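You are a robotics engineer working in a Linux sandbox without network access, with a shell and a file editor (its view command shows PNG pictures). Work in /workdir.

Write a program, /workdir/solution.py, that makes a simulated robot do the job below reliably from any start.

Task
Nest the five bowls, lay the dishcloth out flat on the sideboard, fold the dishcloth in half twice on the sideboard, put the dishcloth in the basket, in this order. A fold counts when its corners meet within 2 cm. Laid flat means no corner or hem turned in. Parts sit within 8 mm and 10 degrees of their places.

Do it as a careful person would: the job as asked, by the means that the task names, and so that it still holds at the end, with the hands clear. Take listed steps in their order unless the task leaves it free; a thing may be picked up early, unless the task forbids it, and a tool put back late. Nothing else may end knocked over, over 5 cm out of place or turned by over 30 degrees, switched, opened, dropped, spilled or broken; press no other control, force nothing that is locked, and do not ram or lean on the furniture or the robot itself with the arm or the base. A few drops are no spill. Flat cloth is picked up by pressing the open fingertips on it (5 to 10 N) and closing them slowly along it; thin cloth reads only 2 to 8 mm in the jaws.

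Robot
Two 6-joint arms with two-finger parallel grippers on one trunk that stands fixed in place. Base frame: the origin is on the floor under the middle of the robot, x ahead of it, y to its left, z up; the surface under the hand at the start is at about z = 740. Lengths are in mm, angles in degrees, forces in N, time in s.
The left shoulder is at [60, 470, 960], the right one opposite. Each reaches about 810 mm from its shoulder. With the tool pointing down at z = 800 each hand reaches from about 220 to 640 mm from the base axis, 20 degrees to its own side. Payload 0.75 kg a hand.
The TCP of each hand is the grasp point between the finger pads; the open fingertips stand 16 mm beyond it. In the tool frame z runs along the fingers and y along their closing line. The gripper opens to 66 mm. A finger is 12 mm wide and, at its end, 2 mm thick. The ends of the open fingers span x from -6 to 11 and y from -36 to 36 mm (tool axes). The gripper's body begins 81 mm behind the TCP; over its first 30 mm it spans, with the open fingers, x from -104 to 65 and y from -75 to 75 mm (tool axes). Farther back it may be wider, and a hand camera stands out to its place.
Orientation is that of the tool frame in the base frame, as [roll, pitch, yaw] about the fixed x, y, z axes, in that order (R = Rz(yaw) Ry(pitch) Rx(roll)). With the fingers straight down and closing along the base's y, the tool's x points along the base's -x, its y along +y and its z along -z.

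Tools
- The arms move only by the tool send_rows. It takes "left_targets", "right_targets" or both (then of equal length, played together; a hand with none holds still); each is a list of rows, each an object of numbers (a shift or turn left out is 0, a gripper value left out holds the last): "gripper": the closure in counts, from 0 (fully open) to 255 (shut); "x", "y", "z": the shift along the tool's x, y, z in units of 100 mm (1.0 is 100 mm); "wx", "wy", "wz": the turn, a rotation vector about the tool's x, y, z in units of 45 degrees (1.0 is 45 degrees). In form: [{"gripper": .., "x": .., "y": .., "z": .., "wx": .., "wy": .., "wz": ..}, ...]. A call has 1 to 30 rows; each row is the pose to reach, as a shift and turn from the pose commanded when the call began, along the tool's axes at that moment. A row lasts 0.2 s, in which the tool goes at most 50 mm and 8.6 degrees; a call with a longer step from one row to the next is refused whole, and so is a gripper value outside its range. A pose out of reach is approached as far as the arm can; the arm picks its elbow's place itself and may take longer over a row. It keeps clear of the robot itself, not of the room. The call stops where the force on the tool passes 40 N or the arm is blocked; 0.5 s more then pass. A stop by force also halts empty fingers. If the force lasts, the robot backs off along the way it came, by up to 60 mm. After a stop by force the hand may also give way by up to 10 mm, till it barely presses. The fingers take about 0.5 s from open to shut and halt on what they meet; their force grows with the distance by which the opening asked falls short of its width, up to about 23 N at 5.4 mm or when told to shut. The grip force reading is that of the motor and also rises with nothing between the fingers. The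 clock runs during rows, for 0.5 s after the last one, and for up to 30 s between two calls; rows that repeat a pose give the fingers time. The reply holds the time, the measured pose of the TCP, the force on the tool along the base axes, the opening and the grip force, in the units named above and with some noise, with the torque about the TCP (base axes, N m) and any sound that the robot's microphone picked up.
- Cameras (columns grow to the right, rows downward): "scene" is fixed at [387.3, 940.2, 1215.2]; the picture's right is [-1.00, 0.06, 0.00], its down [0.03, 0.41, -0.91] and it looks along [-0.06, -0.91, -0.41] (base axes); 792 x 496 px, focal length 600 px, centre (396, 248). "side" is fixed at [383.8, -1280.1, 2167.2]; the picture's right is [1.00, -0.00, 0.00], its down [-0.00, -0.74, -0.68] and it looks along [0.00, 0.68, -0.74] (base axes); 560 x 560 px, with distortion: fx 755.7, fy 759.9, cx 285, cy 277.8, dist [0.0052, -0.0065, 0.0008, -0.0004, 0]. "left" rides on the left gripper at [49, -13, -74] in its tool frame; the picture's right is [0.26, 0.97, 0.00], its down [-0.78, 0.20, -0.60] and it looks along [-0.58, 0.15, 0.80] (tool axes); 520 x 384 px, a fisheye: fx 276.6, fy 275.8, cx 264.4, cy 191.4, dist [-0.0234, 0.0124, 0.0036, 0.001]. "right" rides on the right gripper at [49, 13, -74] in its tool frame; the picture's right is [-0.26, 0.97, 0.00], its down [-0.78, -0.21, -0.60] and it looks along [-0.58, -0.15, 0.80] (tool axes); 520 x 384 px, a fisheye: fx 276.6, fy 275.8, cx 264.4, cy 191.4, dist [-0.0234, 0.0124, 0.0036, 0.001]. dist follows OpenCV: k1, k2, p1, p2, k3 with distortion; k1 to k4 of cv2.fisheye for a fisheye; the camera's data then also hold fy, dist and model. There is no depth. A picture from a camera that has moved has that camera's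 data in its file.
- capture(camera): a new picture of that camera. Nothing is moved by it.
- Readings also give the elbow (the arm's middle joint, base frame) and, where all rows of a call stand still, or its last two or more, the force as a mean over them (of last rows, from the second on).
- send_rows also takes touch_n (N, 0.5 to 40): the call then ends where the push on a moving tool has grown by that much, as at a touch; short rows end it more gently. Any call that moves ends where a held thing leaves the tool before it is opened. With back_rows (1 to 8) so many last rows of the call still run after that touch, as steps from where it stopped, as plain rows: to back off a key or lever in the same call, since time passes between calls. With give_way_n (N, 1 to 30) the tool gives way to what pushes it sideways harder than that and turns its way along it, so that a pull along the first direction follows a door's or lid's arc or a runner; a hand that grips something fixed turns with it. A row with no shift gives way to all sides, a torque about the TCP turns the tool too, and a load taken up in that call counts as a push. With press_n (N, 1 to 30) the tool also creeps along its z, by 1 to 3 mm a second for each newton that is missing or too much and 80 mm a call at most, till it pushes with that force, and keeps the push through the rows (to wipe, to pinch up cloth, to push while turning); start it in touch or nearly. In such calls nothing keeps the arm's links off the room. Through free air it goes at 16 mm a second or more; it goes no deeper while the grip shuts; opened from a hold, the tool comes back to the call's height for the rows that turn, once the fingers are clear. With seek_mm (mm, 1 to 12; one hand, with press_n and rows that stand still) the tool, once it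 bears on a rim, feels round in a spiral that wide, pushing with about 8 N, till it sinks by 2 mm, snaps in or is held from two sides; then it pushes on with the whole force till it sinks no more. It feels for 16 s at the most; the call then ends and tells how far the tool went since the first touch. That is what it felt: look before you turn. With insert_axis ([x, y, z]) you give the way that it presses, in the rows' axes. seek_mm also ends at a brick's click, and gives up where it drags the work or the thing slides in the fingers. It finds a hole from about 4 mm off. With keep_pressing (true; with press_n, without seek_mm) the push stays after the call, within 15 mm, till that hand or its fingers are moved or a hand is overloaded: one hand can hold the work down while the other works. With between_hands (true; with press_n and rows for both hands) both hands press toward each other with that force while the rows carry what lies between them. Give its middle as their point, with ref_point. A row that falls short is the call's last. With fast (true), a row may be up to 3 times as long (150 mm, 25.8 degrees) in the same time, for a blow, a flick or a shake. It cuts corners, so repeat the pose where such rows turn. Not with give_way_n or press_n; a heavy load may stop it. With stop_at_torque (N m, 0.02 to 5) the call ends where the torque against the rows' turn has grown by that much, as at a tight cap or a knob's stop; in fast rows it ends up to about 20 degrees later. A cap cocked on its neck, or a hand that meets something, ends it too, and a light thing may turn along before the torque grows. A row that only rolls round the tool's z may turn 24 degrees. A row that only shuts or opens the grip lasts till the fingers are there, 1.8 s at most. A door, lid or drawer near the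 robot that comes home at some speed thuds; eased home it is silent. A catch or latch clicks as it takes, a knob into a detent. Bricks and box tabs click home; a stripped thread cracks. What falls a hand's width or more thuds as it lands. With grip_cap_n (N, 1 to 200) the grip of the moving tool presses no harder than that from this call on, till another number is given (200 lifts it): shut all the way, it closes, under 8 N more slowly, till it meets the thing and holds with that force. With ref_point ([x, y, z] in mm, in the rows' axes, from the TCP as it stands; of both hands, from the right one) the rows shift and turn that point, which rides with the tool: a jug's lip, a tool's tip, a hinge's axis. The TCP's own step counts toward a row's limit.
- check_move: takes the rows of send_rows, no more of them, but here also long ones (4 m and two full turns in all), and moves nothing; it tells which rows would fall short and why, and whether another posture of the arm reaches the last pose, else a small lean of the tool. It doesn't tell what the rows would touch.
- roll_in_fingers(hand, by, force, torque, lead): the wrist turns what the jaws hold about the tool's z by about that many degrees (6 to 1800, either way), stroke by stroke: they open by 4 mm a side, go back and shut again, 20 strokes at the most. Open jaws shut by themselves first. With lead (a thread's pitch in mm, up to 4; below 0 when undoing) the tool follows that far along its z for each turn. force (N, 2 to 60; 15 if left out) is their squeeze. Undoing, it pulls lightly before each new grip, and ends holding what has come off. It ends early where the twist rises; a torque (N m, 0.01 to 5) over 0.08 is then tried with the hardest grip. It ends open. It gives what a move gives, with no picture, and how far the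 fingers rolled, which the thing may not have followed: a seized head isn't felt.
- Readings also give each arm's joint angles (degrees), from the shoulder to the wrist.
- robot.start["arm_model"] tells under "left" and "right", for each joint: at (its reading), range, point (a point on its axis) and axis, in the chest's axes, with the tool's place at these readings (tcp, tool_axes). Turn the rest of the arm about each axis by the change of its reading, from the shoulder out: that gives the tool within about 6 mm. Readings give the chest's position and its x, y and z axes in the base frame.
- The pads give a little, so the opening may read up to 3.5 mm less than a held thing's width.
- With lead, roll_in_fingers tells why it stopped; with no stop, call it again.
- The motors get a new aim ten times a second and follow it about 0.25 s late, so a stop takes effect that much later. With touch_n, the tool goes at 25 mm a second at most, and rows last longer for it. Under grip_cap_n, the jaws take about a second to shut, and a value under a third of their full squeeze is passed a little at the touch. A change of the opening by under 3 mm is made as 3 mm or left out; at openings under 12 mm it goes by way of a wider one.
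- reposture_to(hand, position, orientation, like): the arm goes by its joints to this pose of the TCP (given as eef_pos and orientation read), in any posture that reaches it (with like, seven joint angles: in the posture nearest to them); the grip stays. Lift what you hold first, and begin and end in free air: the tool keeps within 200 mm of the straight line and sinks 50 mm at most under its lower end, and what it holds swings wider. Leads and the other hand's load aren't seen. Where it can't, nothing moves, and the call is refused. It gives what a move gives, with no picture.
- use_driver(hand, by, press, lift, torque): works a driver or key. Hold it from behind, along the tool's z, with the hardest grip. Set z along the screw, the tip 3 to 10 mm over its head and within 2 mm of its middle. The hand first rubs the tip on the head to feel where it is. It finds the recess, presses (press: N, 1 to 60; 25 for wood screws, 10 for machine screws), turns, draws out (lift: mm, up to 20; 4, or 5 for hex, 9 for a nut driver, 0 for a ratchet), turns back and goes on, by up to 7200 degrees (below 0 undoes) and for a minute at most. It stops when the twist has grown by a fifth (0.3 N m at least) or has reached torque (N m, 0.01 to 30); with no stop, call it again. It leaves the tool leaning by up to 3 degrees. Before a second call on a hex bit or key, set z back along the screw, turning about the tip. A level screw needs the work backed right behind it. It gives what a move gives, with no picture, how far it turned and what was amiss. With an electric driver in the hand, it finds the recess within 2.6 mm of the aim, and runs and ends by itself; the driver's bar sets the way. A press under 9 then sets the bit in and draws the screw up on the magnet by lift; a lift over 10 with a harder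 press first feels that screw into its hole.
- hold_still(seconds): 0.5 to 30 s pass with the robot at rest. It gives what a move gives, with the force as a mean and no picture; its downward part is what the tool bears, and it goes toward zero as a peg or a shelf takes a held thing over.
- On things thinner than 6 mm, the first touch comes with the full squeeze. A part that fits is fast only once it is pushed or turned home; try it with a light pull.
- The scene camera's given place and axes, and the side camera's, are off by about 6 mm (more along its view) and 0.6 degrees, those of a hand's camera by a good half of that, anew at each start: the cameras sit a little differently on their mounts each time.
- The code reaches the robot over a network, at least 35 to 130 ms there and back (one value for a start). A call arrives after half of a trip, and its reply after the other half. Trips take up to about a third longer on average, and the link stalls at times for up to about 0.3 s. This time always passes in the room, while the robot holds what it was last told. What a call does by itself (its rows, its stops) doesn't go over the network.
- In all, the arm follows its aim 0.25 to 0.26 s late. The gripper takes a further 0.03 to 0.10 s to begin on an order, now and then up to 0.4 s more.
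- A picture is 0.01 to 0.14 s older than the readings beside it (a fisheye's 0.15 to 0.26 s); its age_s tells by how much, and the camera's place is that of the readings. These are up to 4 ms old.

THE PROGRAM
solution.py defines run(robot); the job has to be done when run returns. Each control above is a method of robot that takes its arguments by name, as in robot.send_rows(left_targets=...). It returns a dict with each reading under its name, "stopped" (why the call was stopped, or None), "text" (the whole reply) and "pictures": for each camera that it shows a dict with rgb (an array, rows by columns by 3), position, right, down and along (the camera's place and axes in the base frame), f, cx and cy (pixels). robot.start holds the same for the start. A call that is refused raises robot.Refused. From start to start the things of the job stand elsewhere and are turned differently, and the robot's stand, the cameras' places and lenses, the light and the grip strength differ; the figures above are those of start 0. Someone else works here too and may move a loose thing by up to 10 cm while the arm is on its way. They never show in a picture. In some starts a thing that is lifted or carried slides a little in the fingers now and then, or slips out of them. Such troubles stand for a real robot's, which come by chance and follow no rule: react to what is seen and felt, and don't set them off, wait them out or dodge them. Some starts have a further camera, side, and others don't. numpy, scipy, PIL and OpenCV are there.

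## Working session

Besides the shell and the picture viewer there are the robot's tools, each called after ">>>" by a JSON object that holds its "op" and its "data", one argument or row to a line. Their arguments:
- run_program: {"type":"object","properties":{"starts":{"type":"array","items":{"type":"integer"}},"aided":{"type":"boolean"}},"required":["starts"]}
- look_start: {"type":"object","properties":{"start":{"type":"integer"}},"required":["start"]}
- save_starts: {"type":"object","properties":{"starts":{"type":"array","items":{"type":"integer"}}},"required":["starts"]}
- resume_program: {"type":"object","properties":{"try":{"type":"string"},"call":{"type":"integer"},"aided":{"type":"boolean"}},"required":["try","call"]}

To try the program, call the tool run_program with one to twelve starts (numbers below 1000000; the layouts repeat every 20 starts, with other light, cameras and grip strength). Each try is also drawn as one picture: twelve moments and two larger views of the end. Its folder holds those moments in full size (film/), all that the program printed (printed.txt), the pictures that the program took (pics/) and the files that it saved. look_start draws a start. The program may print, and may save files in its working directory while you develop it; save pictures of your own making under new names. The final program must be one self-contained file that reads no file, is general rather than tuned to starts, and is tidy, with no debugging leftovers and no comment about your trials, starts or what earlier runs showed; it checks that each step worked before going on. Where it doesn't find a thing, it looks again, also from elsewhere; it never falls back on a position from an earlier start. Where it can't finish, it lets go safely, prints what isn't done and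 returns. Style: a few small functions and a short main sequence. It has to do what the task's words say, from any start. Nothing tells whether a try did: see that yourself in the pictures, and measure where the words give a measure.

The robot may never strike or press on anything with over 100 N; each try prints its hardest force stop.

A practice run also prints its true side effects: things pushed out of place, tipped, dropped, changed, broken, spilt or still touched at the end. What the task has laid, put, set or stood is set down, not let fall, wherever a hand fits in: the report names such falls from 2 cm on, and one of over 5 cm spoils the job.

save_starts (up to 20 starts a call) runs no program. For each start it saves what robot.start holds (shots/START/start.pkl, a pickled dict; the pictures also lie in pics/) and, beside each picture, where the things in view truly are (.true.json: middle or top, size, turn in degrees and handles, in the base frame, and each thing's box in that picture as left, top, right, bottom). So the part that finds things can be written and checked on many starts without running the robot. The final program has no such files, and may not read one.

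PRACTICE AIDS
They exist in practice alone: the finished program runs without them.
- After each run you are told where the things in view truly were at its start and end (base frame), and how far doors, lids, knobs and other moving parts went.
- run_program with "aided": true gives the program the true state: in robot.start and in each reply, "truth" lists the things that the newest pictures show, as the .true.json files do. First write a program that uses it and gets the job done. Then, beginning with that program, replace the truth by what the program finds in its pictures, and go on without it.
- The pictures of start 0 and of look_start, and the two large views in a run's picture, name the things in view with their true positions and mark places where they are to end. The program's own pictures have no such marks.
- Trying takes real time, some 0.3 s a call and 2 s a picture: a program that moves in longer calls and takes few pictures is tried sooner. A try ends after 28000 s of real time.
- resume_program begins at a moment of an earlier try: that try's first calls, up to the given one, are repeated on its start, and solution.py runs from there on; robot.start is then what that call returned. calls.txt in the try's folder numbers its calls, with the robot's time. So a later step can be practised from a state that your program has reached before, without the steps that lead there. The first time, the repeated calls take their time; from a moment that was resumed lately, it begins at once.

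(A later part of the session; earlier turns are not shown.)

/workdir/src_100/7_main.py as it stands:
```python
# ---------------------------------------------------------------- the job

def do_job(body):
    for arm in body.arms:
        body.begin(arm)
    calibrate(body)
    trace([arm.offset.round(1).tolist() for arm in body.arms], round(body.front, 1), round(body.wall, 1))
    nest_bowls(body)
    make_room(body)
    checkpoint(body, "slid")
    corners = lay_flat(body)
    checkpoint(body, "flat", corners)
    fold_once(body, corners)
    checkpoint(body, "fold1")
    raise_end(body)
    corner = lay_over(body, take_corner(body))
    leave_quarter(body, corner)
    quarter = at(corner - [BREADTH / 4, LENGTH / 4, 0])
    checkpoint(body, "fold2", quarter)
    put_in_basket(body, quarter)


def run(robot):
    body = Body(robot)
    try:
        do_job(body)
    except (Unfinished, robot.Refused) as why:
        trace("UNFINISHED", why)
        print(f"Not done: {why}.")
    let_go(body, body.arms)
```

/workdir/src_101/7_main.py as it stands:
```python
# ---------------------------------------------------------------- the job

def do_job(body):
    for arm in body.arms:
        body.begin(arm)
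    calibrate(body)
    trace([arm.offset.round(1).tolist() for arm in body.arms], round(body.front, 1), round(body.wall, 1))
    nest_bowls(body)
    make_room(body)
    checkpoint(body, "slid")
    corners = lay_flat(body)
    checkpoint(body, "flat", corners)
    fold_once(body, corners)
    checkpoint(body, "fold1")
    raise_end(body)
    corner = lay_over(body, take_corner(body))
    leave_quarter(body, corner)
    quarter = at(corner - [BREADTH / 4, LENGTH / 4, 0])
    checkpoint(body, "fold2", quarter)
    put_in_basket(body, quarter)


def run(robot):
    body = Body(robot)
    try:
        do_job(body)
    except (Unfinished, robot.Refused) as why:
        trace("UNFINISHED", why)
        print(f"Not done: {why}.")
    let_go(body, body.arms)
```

```bash
cd /workdir && wc -l src/*.py && cat src/6_cloth.py src/7_main.py
```

```text
  323 src/1_core.py
   63 src/2_ways.py
  292 src/3_view.py
  201 src/4_bowls.py
  144 src/5_cloth_view.py
  425 src/6_cloth.py
   35 src/7_main.py
 1483 total
# ---------------------------------------------------------------- laying the cloth flat

FLAT = at((420, 5))                           # middle of the cloth when it lies spread
OUTWARD = (135, -135, -45, 45)                # to its corners: near left, near right, far right, far left


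def touching(point, yaw, lean, heading):
    """Pose in which the lower edge of the leaning fingertips is at the point's height."""
    return point + UP * 5.5 * np.sin(np.radians(abs(lean))), pointing(yaw, lean, heading)


def draw(body, corners):
    """Press a fingertip on each of the corners {index: place} and slide it to where it belongs."""
    starts, ends = {}, {}
    for index, corner in corners.items():
        arm, out = body.left if OUTWARD[index] > 0 else body.right, level(OUTWARD[index])
        goal = FLAT + np.sign(out) * (BREADTH / 2, LENGTH / 2, 0) + 3 * out
        start, end = (at(point - 24 * out, 2) for point in (corner, goal))
        farthest = max(start, end, key=lambda point: apart(point, arm.points[0]))
        away = bearing(farthest - arm.points[0])
        lean = next((lean for lean in (0, 10, 20, 30) if arm.ease(touching(farthest, away, lean, away)) > 14), 35)
        starts[arm], ends[arm] = touching(start, away, lean, away), touching(end, away, lean, away)
        travel(body, arm, shifted(starts[arm], 45 * UP), clearance=55, width=12, rest=0)
    body.go(raised(starts, 14), speed=80, tolerance=1.5)
    body.go(raised(starts, 2), speed=40, rest=0)
    body.go(raised(starts, 0), press=6)
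    body.go(raised(ends, 0), press=6, speed=40, rest=2)
    body.go(raised(ends, 70), speed=70, rest=0)


def raised(poses, height):
    """Routes that take the hands to so high over their poses."""
    return {arm: [shifted(pose, height * UP)] for arm, pose in poses.items()}


def lies_flat(corners, plans):
    """Whether the cloth is as long, broad and large as it can be, and where it was drawn to."""
    sides = [apart(corners[i], corners[(i + 1) % 4]) for i in range(4)]
    area = np.any([plan.cloth for plan in plans], axis=0).sum() / (LENGTH * BREADTH)
    diagonals = [apart(corners[i], corners[i + 2]) for i in range(2)]
    trace("flat?", np.round(sides), np.round(diagonals), round(area, 3), truly(body=None))
    return (min(np.array(sides) - 2 * (LENGTH, BREADTH)) > -11 and area > 0.91
            and min(diagonals) > np.hypot(LENGTH, BREADTH) - 12 and apart(np.mean(corners, axis=0), FLAT) < 20)


def lay_flat(body):
    """Draw the corners out, singly and then against each other, till the cloth lies flat; its corners."""
    plan = find_cloth(body)
    corners = [plan.corner(heading) for heading in OUTWARD]
    for count, indices in enumerate([(2,), (3,), (0,)] + [(3, 1), (2, 0)] * 5):
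        if count >= 6:
            corners, plans = map(list, zip(*[see_corner(body, *each) for each in zip(OUTWARD, corners)]))
            if lies_flat(corners, plans + [find_cloth(body)]):
                return corners
        else:
            for index in indices:
                corners[index], _ = see_corner(body, OUTWARD[index], corners[index])
        draw(body, {index: corners[index] for index in indices})
        trace("drawn", indices, truly(body))
        for index in indices:
            corners[index] = FLAT + np.sign(level(OUTWARD[index])) * (BREADTH / 2, LENGTH / 2, 0)
    raise Unfinished("the dishcloth would not lie flat")


# ---------------------------------------------------------------- pinching it up

def roll_of(axes):
    """By how many degrees the fingers' closing line is off level."""
    return np.degrees(np.arcsin(axes[2, 1]))


def press_level(body, poses, force, free):
    """Bear down with a force beyond the free loads, rolling each hand till both its fingertips bear."""
    goals, push = dict(poses), dict.fromkeys(poses, 0.6 * force)
    for _ in range(6):
        commands = {}
        for arm, goal in goals.items():
            commands[arm], arm.aim, arm.lead = arm.commands_along([goal] * 2, push[arm])
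        body.send(commands)
        rolls = {arm: roll_of(arm.pose[1]) for arm in poses}
        lacks = {arm: force - (arm.load - free[arm]) for arm in poses}
        if max(map(abs, rolls.values())) < 0.3 and max(lacks.values()) < 1:
            break
        for arm, (tip, axes) in goals.items():
            if abs(rolls[arm]) >= 0.3:
                goals[arm] = tip, turn(-rolls[arm] * unit(np.cross(axes[:, 1], UP))) @ axes
            push[arm] += 0.7 * max(lacks[arm], 0)
    trace("press", [((arm.pose[0] - poses[arm][0]).round(1).tolist(), round(arm.load - free[arm], 1), round(rolls[arm], 2)) for arm in poses])


def check_hold(arms):
    if not all(arm.holding for arm in arms):
        raise Mishap("the fingers did not catch the dishcloth")


def pinch(body, poses, force):
    """Press the open fingertips on flat cloth and close them along it."""
    arms = list(poses)
    body.go(raised(poses, 14), speed=80, tolerance=1.2)
    body.go(raised(poses, 4), speed=30)
    free = {arm: arm.load for arm in arms}
    for _ in range(3):
        press_level(body, poses, force, free)
        widths = [width for width in (58, 50, 41, 33, 25, 16, 8) if width < min(arm.width for arm in arms) - 4] + [0]
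        if body.send({arm: [arm.command] * len(widths) for arm in arms}, widths):
            break
    trace("closed", [(arm.width, arm.squeeze, round(arm.load - free[arm], 1)) for arm in arms])
    if min(arm.squeeze for arm in arms) < 8:
        body.move(raised(poses, 3), rest=3)
        trace("eased", [(arm.width, arm.squeeze, round(arm.load - free[arm], 1), round(arm.pose[0][2] - poses[arm][0][2], 1)) for arm in arms])
        body.tighten(arms)
        trace("tight", [(arm.width, arm.squeeze) for arm in arms])
    check_hold(arms)


def scoop(body, arm, pose, opening=44):
    """Close on a crease from its side, the lower fingertip staying down on the sideboard."""
    def opened(width, height=0):
        return shifted(pose, (height + abs(pose[1][2, 1]) * width / 2) * UP)

    travel(body, arm, opened(opening, 40), clearance=70, width=opening, rest=0)
    body.go({arm: [opened(opening, 12)]}, speed=60, tolerance=1.2)
    body.go({arm: [opened(opening)]}, speed=30, tolerance=1.5)
    widths = np.linspace(opening, 0, 7)[1:]
    commands, arm.aim, arm.lead = arm.commands_along([opened(width) for width in widths], 0)
    body.send({arm: commands}, list(widths))
    body.tighten([arm])
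    trace("scooped", arm.width, (arm.pose[0] - pose[0]).round(1), truly(body))


def release(body, arms):
    """Open the fingers a little and draw them back along themselves."""
    body.fingers(arms, 18)
    body.go({arm: [shifted(arm.goal, -55 * arm.goal[1][:, 2])] for arm in arms}, speed=60, rest=0)


# ---------------------------------------------------------------- the first fold

SKEW = 7                                      # of the pinch, so that the halves hang without a lateral offset
STRIP = at((352, -50))                        # where the hands lay down the first crease
STRIP_SIZE, QUARTER_SIZE = (BREADTH / 2, LENGTH), (BREADTH / 2, LENGTH / 2)


def hem_grip(body, arm, near, far):
    """Hover over the middle of the hem between two corners; the pose for pinching it there."""
    along = bearing(far - near)
    inward = along - 90 * arm.side
    middle = (near + far) / 2 + 19 * level(inward)
    travel(body, arm, shifted(touching(middle, inward - SKEW, 8, inward - SKEW), 45 * UP), 60, width=41, rest=2)
    view = body.look(arm)
    hem, border = Plan(view, body).edge(middle, inward + 180), nearest_border(view, middle, along)
    trace("hem", arm.name, round(apart(hem, middle), 1), None if border is None else (border - middle).round(1), truly(body))
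    if abs(apart(hem, middle) - 19) > 14:
        raise Mishap("the dishcloth is no longer where it was laid")
    spot = (middle if border is None else border) + (19 - apart(hem, middle)) * level(inward)
    return touching(at(spot, 2), inward - SKEW, 8, inward - SKEW)


def fold_once(body, corners):
    """Lift the cloth by the middles of its short hems, so that it hangs in half, and lay it down."""
    poses = {body.right: hem_grip(body, body.right, corners[1], corners[2]),
             body.left: hem_grip(body, body.left, corners[0], corners[3])}
    pinch(body, poses, 8)
    left, right = (poses[arm][0] for arm in body.arms)

    def station(middle, height, roll):
        return {arm: (at(middle + [0, arm.side * (apart(left, right) / 2 + 1.5), 0], height),
                      turn([0, -roll, 0]) @ pointing(-90 * arm.side, 8, -90 * arm.side)) for arm in body.arms}

    carry(body, [station((left + right) / 2, 150, 0), station(STRIP + [150, 0, 0], 145, 10)], tolerance=2.5)
    body.robot.hold_still(seconds=1)
    trace("hang", truly(body))
    way = [station(STRIP + [ahead, 0, 0], height, roll) for ahead, height, roll in (
        (145, 130, 12), (115, 110, 15), (62, 68, 25), (36, 44, 30), (18, 24, 32), (0, 10, 32))]
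    carry(body, way, speed=60)
    release(body, body.arms)


def lay_flat_and_fold(body):
    corners = lay_flat(body)
    checkpoint(body, "flat", corners)
    fold_once(body, corners)
    checkpoint(body, "fold1")
    check_fold(find_cloth(body), STRIP_SIZE)


# ---------------------------------------------------------------- the second fold

ASIDE = at((400, 330), 170), pointing()       # where the left hand waits


def crease_hold(point, lean=25, roll=25):
    """Right hand on the first crease: its tips swung along it by lean, and toward the hems by roll."""
    return point, turn([lean, 0, 0]) @ turn([0, -roll, 0]) @ pointing(90)


def corner_hold(point, dip=38):
    """Left hand on the strip's end, closing from above and below."""
    return point, pointing(0, 90 - dip, -90)


def raise_end(body):
    """Take the strip by the left end of its crease and raise that till the corners come off the top."""
    left, right = body.arms
    middle = check_fold(find_cloth(body), STRIP_SIZE)[0]
    plan = Plan(overlook(body, left, middle + [-35, LENGTH / 2 - 10, 0], 200), body)
    end = plan.edge(middle + [-20, LENGTH / 2 - 50, 0], 90)
    spot = at(Plan(plan.view, body, 14).edge(end - [0, 18, 0], 180) + [12, 0, 0], 4)
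    trace("crease", end.round(1), spot.round(1), truly(body))
    travel(body, left, ASIDE, rest=0)
    for lower in (0, 3, 6):
        scoop(body, right, crease_hold(spot - lower * UP))
        if right.holding:
            break
    check_hold([right])
    carry(body, [{right: crease_hold(at(spot + [x, y, 0], height), lean, roll)} for x, y, height, lean, roll in (
        (6, -4, 35, 27, 15), (14, -8, 55, 30, 5), (38, -20, 95, 36, -3), V['lift'])], speed=60, tolerance=1.5)
    trace("raised", truly(body))


def corner_sight(body, pose, clearance):
    """Eye and line of sight from a pose to the corners that hang from the raised end."""
    travel(body, body.left, pose, clearance, width=OPEN, rest=2)
    plan = Plan(body.look(body.left), body, 0, red=0.11)
    if len(plan.points) < 500:
        raise Mishap("the raised end of the dishcloth was not seen")
    return plan.view.eye, unit(plan.corner(90) - plan.view.eye)


def raised_corner(body):
    """Where the hanging corners are: roughly a hem's length from the right hand, then by a second sight."""
    top = body.right.pose[0]
    sights = [corner_sight(body, (at(top[:2] + (25, 62), 115), pointing(90, 35, -90)), 120)]
    eye, sight = sights[0]
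    nearest = eye + sight * ((top - eye) @ sight)
    rough = nearest + sight * np.sqrt(max(129 ** 2 - np.sum((nearest - top) ** 2), 0))
    poses = [(rough + axes @ [8, 0, -55], axes) for axes in (pointing(90, lean, -100) for lean in range(50, 20, -3))]
    sights.append(corner_sight(body, next((pose for pose in poses if body.clears(pose)), poses[-1]), 0))
    weights, moments = 0.05 * np.eye(3), 0.05 * rough
    for eye, sight in sights:
        across = np.eye(3) - np.outer(sight, sight)
        weights, moments = weights + across, moments + across @ eye
    corner = np.linalg.solve(weights, moments)
    trace("hanging", (corner - top).round(), (rough - corner).round(), (true_corners()[[0, 3]] - corner).round().astype(int).tolist(), truly(body))
    if abs(np.linalg.norm(corner - top) - 129) > 22:
        raise Mishap("the corners of the dishcloth do not hang as they should")
    return corner


def grip_corner(body):
    """Close the left hand on the hanging corners, by their faces; the pose in which it holds them."""
    left, right = body.arms
    for deeper in (0, 5, 10):
        corner = raised_corner(body)
        hem = unit(corner - right.goal[0] - [0, 18, 0])
        normal = unit(np.cross(level(-90), hem))
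        inward = np.cross(hem, normal)
        square = np.column_stack([-hem, -normal, inward])
        grip = corner - (V['inset'] + deeper) * hem + (21 + deeper) * inward
        grip[2] = max(grip[2], TOP + 6 + 28 * abs(normal[2]))
        for twist in range(0, 60, 2):
            axes = square @ turn([0, -twist, 0])
            before = grip - 42 * axes[:, 2], axes
            if body.clears((grip, axes)) and body.clears(before):
                break
        body.go({left: [before]}, speed=60, width=56, rest=0)
        body.go({left: [(grip, axes)]}, speed=40, tolerance=1.5)
        trace("round", twist, hem.round(2), normal.round(2), truly(body))
        body.fingers([left], 0, rows=7)
        body.tighten([left])
        trace("in", left.width, ((true_corners()[[0, 3]] - left.pose[0]) @ -square[:, [0, 2]]).round().astype(int).tolist(), truly(body))
        if left.holding:
            return grip, axes
        body.go({left: [before]}, speed=60, width=56, rest=0)
    raise Mishap("the fingers did not catch the corners of the dishcloth")


def spread_end(body):
    """Take the corners too and spread the raised end level between the hands; its span."""
    left, right = body.arms
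    top, (grip, axes) = right.goal[0], grip_corner(body)
    span, start = np.linalg.norm(left.pose[0] - right.pose[0]) + V['taut'], right.goal

    def station(share):
        pose = between(start, crease_hold(at((350, 112), 150), 55, 3), share)
        way = unit(grip - top + share * ([span, -3, -V['dz']] - grip + top))
        return {right: pose, left: (pose[0] + span * way, between((grip, axes), corner_hold(grip), share)[1])}

    carry(body, [station(share) for share in (0.25, 0.5, 0.75, 1)], speed=60)
    trace("spread", round(span), truly(body))
    return span


def lay_over(body, span):
    """Hang the strip, lay its lower half down and bring the held end back over it; the corner's place."""
    left, right = body.arms

    def station(y, height, lean, dip=38, roll=3, x=350 + span, slack=0):
        drop = (8 - V['dz']) * (1 - np.clip((y + 80) / 140, 0, 1) * (slack > 0))
        point = at((x, y), height + drop / 2)
        return {right: crease_hold(point + [slack - span, 3, 8 - drop], lean, roll), left: corner_hold(point, dip)}

    carry(body, [station(118, 210, 70, 44), station(135, 290, 85, 50), station(195, 336, 95, 56)], speed=80)
    trace("hang", truly(body))
    carry(body, [station(*each) for each in ((125, 316, 95, 56), (55, 296, 95, 52), (15, 270, 92, 48),
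                                             (-25, 235, 90, 44), (-60, 195, 85, 42), (-80, 139, 80))])
    trace("turn", left.pose[0].round(), truly(body))
    x = 482
    carry(body, [station(*each, slack=4) for each in V['back']], speed=60)
    for _ in range(3):
        carry(body, [station(*V['hover'], 32, 42, 6, x, 4)], speed=60, tolerance=1.5)
        base = Plan(body.look(left), body).left_corner()
        trace("hover", x, base.round(), (true_corners()[[1, 2]] - base)[:, :2].round().tolist(), truly(body))
        if x > base[0] + 4:
            break
        x = min(base[0] + 16, 520)
    if apart(base, at((475, 100))) > 65:
        raise Mishap("the lower half of the dishcloth did not land where it should")
    x, y, _ = base - [V['inset'] + 1, 26, 0]
    carry(body, [station(y - 5, 32, 26, 38, 12, x, 4)], speed=50, tolerance=1.5)
    carry(body, [station(y, 14, 25, 38, 15, x, 4)], speed=40, tolerance=1.5)
    trace("low", left.pose[0].round(), truly(body))
    return base


def leave_quarter(body, corner):
    """Let go of the laid end, one hand holding it down for the other, and smooth its corner."""
    left, right = body.arms
    release(body, [right])
    body.go({left: [left.goal]}, tolerance=1.5)
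    trace("rfree", truly(body))
    pin = at(corner - (58, 72, 0), 7), pointing(0, 35, 80)
    travel(body, right, shifted(pin, [0, -15, 45]), clearance=60, width=12, rest=0)
    body.go({right: [shifted(pin, 14 * UP)]}, speed=60, rest=2, tolerance=2)
    body.go({right: [pin]}, speed=30, press=3, rest=2)
    trace("pinned", (right.pose[0] - pin[0]).round(), truly(body))
    body.go({left: [shifted(left.goal, 3 * UP)]}, width=10, rest=3)
    body.go({left: [shifted(left.goal, [0, back, up]) for back, up in ((22, 2), (40, 20), (45, 50))]}, speed=40)
    trace("out", truly(body))
    stroke = [(at(corner - (inside, inside + 3, 0), height), pointing(90, 35, -100))
              for inside, height in ((24, 60), (24, 15), (10, 13), (10, 6), (10, 60))]
    body.go({left: stroke[:2]}, speed=60, tolerance=1.5)
    body.go({left: stroke[2:3]}, speed=30, rest=0)
    body.go({left: stroke[3:4]}, speed=30, press=3, rest=2)
    body.go({left: stroke[4:]}, speed=60, rest=0)
    body.go({right: [shifted(pin, 60 * UP)]}, speed=50)
    trace("dabbed", truly(body))
    travel(body, left, ASIDE, rest=0)


def fold_again(body):
    raise_end(body)
    leave_quarter(body, lay_over(body, spread_end(body)))
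    checkpoint(body, "fold2")
    check_fold(find_cloth(body, (405, 10)), QUARTER_SIZE)


# ---------------------------------------------------------------- putting it in the basket

LENGTHWISE = -50                              # heading of the quarter's long side, its corners toward the basket


def slide_quarter(body, middle, goal, by):
    """Slide the folded cloth to a goal under the right hand's open fingertips, and turn it there."""
    arm, away = body.right, bearing(middle - body.right.points[0])
    start = touching(at(middle, 8), away, 10, away)
    travel(body, arm, shifted(start, 20 * UP), width=OPEN, tolerance=2)
    body.go({arm: [start]}, speed=30, press=4, rest=2)
    body.go({arm: [(at(goal, 8), pointing(away + by * share)) for share in (0, 0.5, 1)]}, speed=50, press=4, rest=2)
    body.go({arm: [shifted(arm.goal, 70 * UP)]}, speed=70, rest=0)
    trace("slid", truly(body))


def face_basket(body, goal):
    """Bring the quarter to a goal, its four corners toward the basket; their place and outward heading."""
    place = (405, 10)
    for _ in range(5):
        plan = find_cloth(body, place)
        middle, heading = check_fold(plan, QUARTER_SIZE)
        along = (heading + 72) % 180 - 72
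        if abs(along - LENGTHWISE) < 18 and apart(middle, goal) < 35:
            view = overlook(body, body.right, middle + 90 * level(along - 38), 220)
            return Plan(view, body, 4).square_corner(along - 45), along - 45
        slide_quarter(body, middle, goal, LENGTHWISE - along)
        place = goal
    raise Mishap("the folded dishcloth could not be turned toward the basket")


def dab(body, point, heading):
    """Press the cloth down at a point, the fingertips one behind the other along a heading."""
    arm, axes = body.right, pointing(heading + 90)
    body.go({arm: [(at(point, 55), axes)]}, speed=70, width=V['dab'], tolerance=2)
    body.go({arm: [(at(point, 11), axes)]}, speed=40, press=3, rest=2)
    body.go({arm: [(at(point, 60), axes)]}, speed=60, rest=0)


def put_in_basket(body):
    """Take the quarter by its four corners and draw it over the rim into the basket."""
    arm = body.right
    basket, turned = find_basket(body)

    def station(x, y, height, heading, lean):
        point = basket + x * level(turned) + y * level(turned + 90)
        return {arm: (at(point, height), pointing(turned + heading, lean, turned + heading))}

    corner, out = face_basket(body, basket + [-30, 272, 0])
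    pose = at(corner - V['deep'] * level(out)), pointing(out)
    travel(body, arm, shifted(pose, 40 * UP), clearance=70, width=OPEN, rest=0)
    trace("over", round(out), (true_corners() - pose[0])[:, :2].round().astype(int).tolist(), truly(body))
    pinch(body, {arm: pose}, 5)
    trace("beak", arm.width, (true_corners() - arm.pose[0]).round().astype(int).tolist(), truly(body))
    carry(body, [{arm: shifted(pose, 40 * UP)}], speed=40)
    carry(body, [station(*each) for each in (
        (-30, 175, 95, -95, 10), (-32, 115, 130, -95, 18), (-32, 45, 130, -91, 18),
        (-12, -24, 100, -78, 15), (32, -60, 58, -60, 8), (76, -68, 12, -44, 0))], speed=60, tolerance=2)
    trace("down", arm.width, (true_corners() - arm.pose[0]).round().astype(int).tolist(), truly(body))
    tip, out = arm.pose[0], turned - 44
    body.fingers([arm], V['free'], rows=3)
    body.go({arm: [shifted(arm.goal, 50 * UP)]}, speed=50, rest=0)
    trace("free", truly(body))
    dab(body, tip - 2 * level(out), out)
    trace("dab1", truly(body))
    plan = Plan(overlook(body, arm, basket - [20, 10, 0], 300), body, 12)
    if apart(check_fold(plan, QUARTER_SIZE)[0], basket) > 50:
        raise Unfinished("the dishcloth is not wholly in the basket")


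# ---------------------------------------------------------------- the job

def get_ready(body):
    for arm in body.arms:
        body.begin(arm)
    calibrate(body)
    trace([arm.offset.round(1).tolist() for arm in body.arms], round(body.front, 1), round(body.wall, 1))


def persist(body, step):
    """Make a step; after a mishap let go and make it anew, three times at most."""
    for _ in range(2):
        try:
            return step(body)
        except Mishap as why:
            trace("MISHAP", why)
            let_go(body, body.arms)
    return step(body)


def run(robot):
    body = Body(robot)
    steps = {get_ready: "find the sideboard and the bowls", nest_bowls: "nest the bowls",
             make_room: "make room for the dishcloth", lay_flat_and_fold: "lay it flat and fold it in half",
             fold_again: "fold it in half again", put_in_basket: "put it in the basket"}
    try:
        for step in list(steps):
            persist(body, step)
            del steps[step]
    except (Unfinished, robot.Refused) as why:
        trace("UNFINISHED", why)
        print(f"Stopped, as {why}. Not done: {'; '.join(steps.values())}.")
    let_go(body, body.arms)
```

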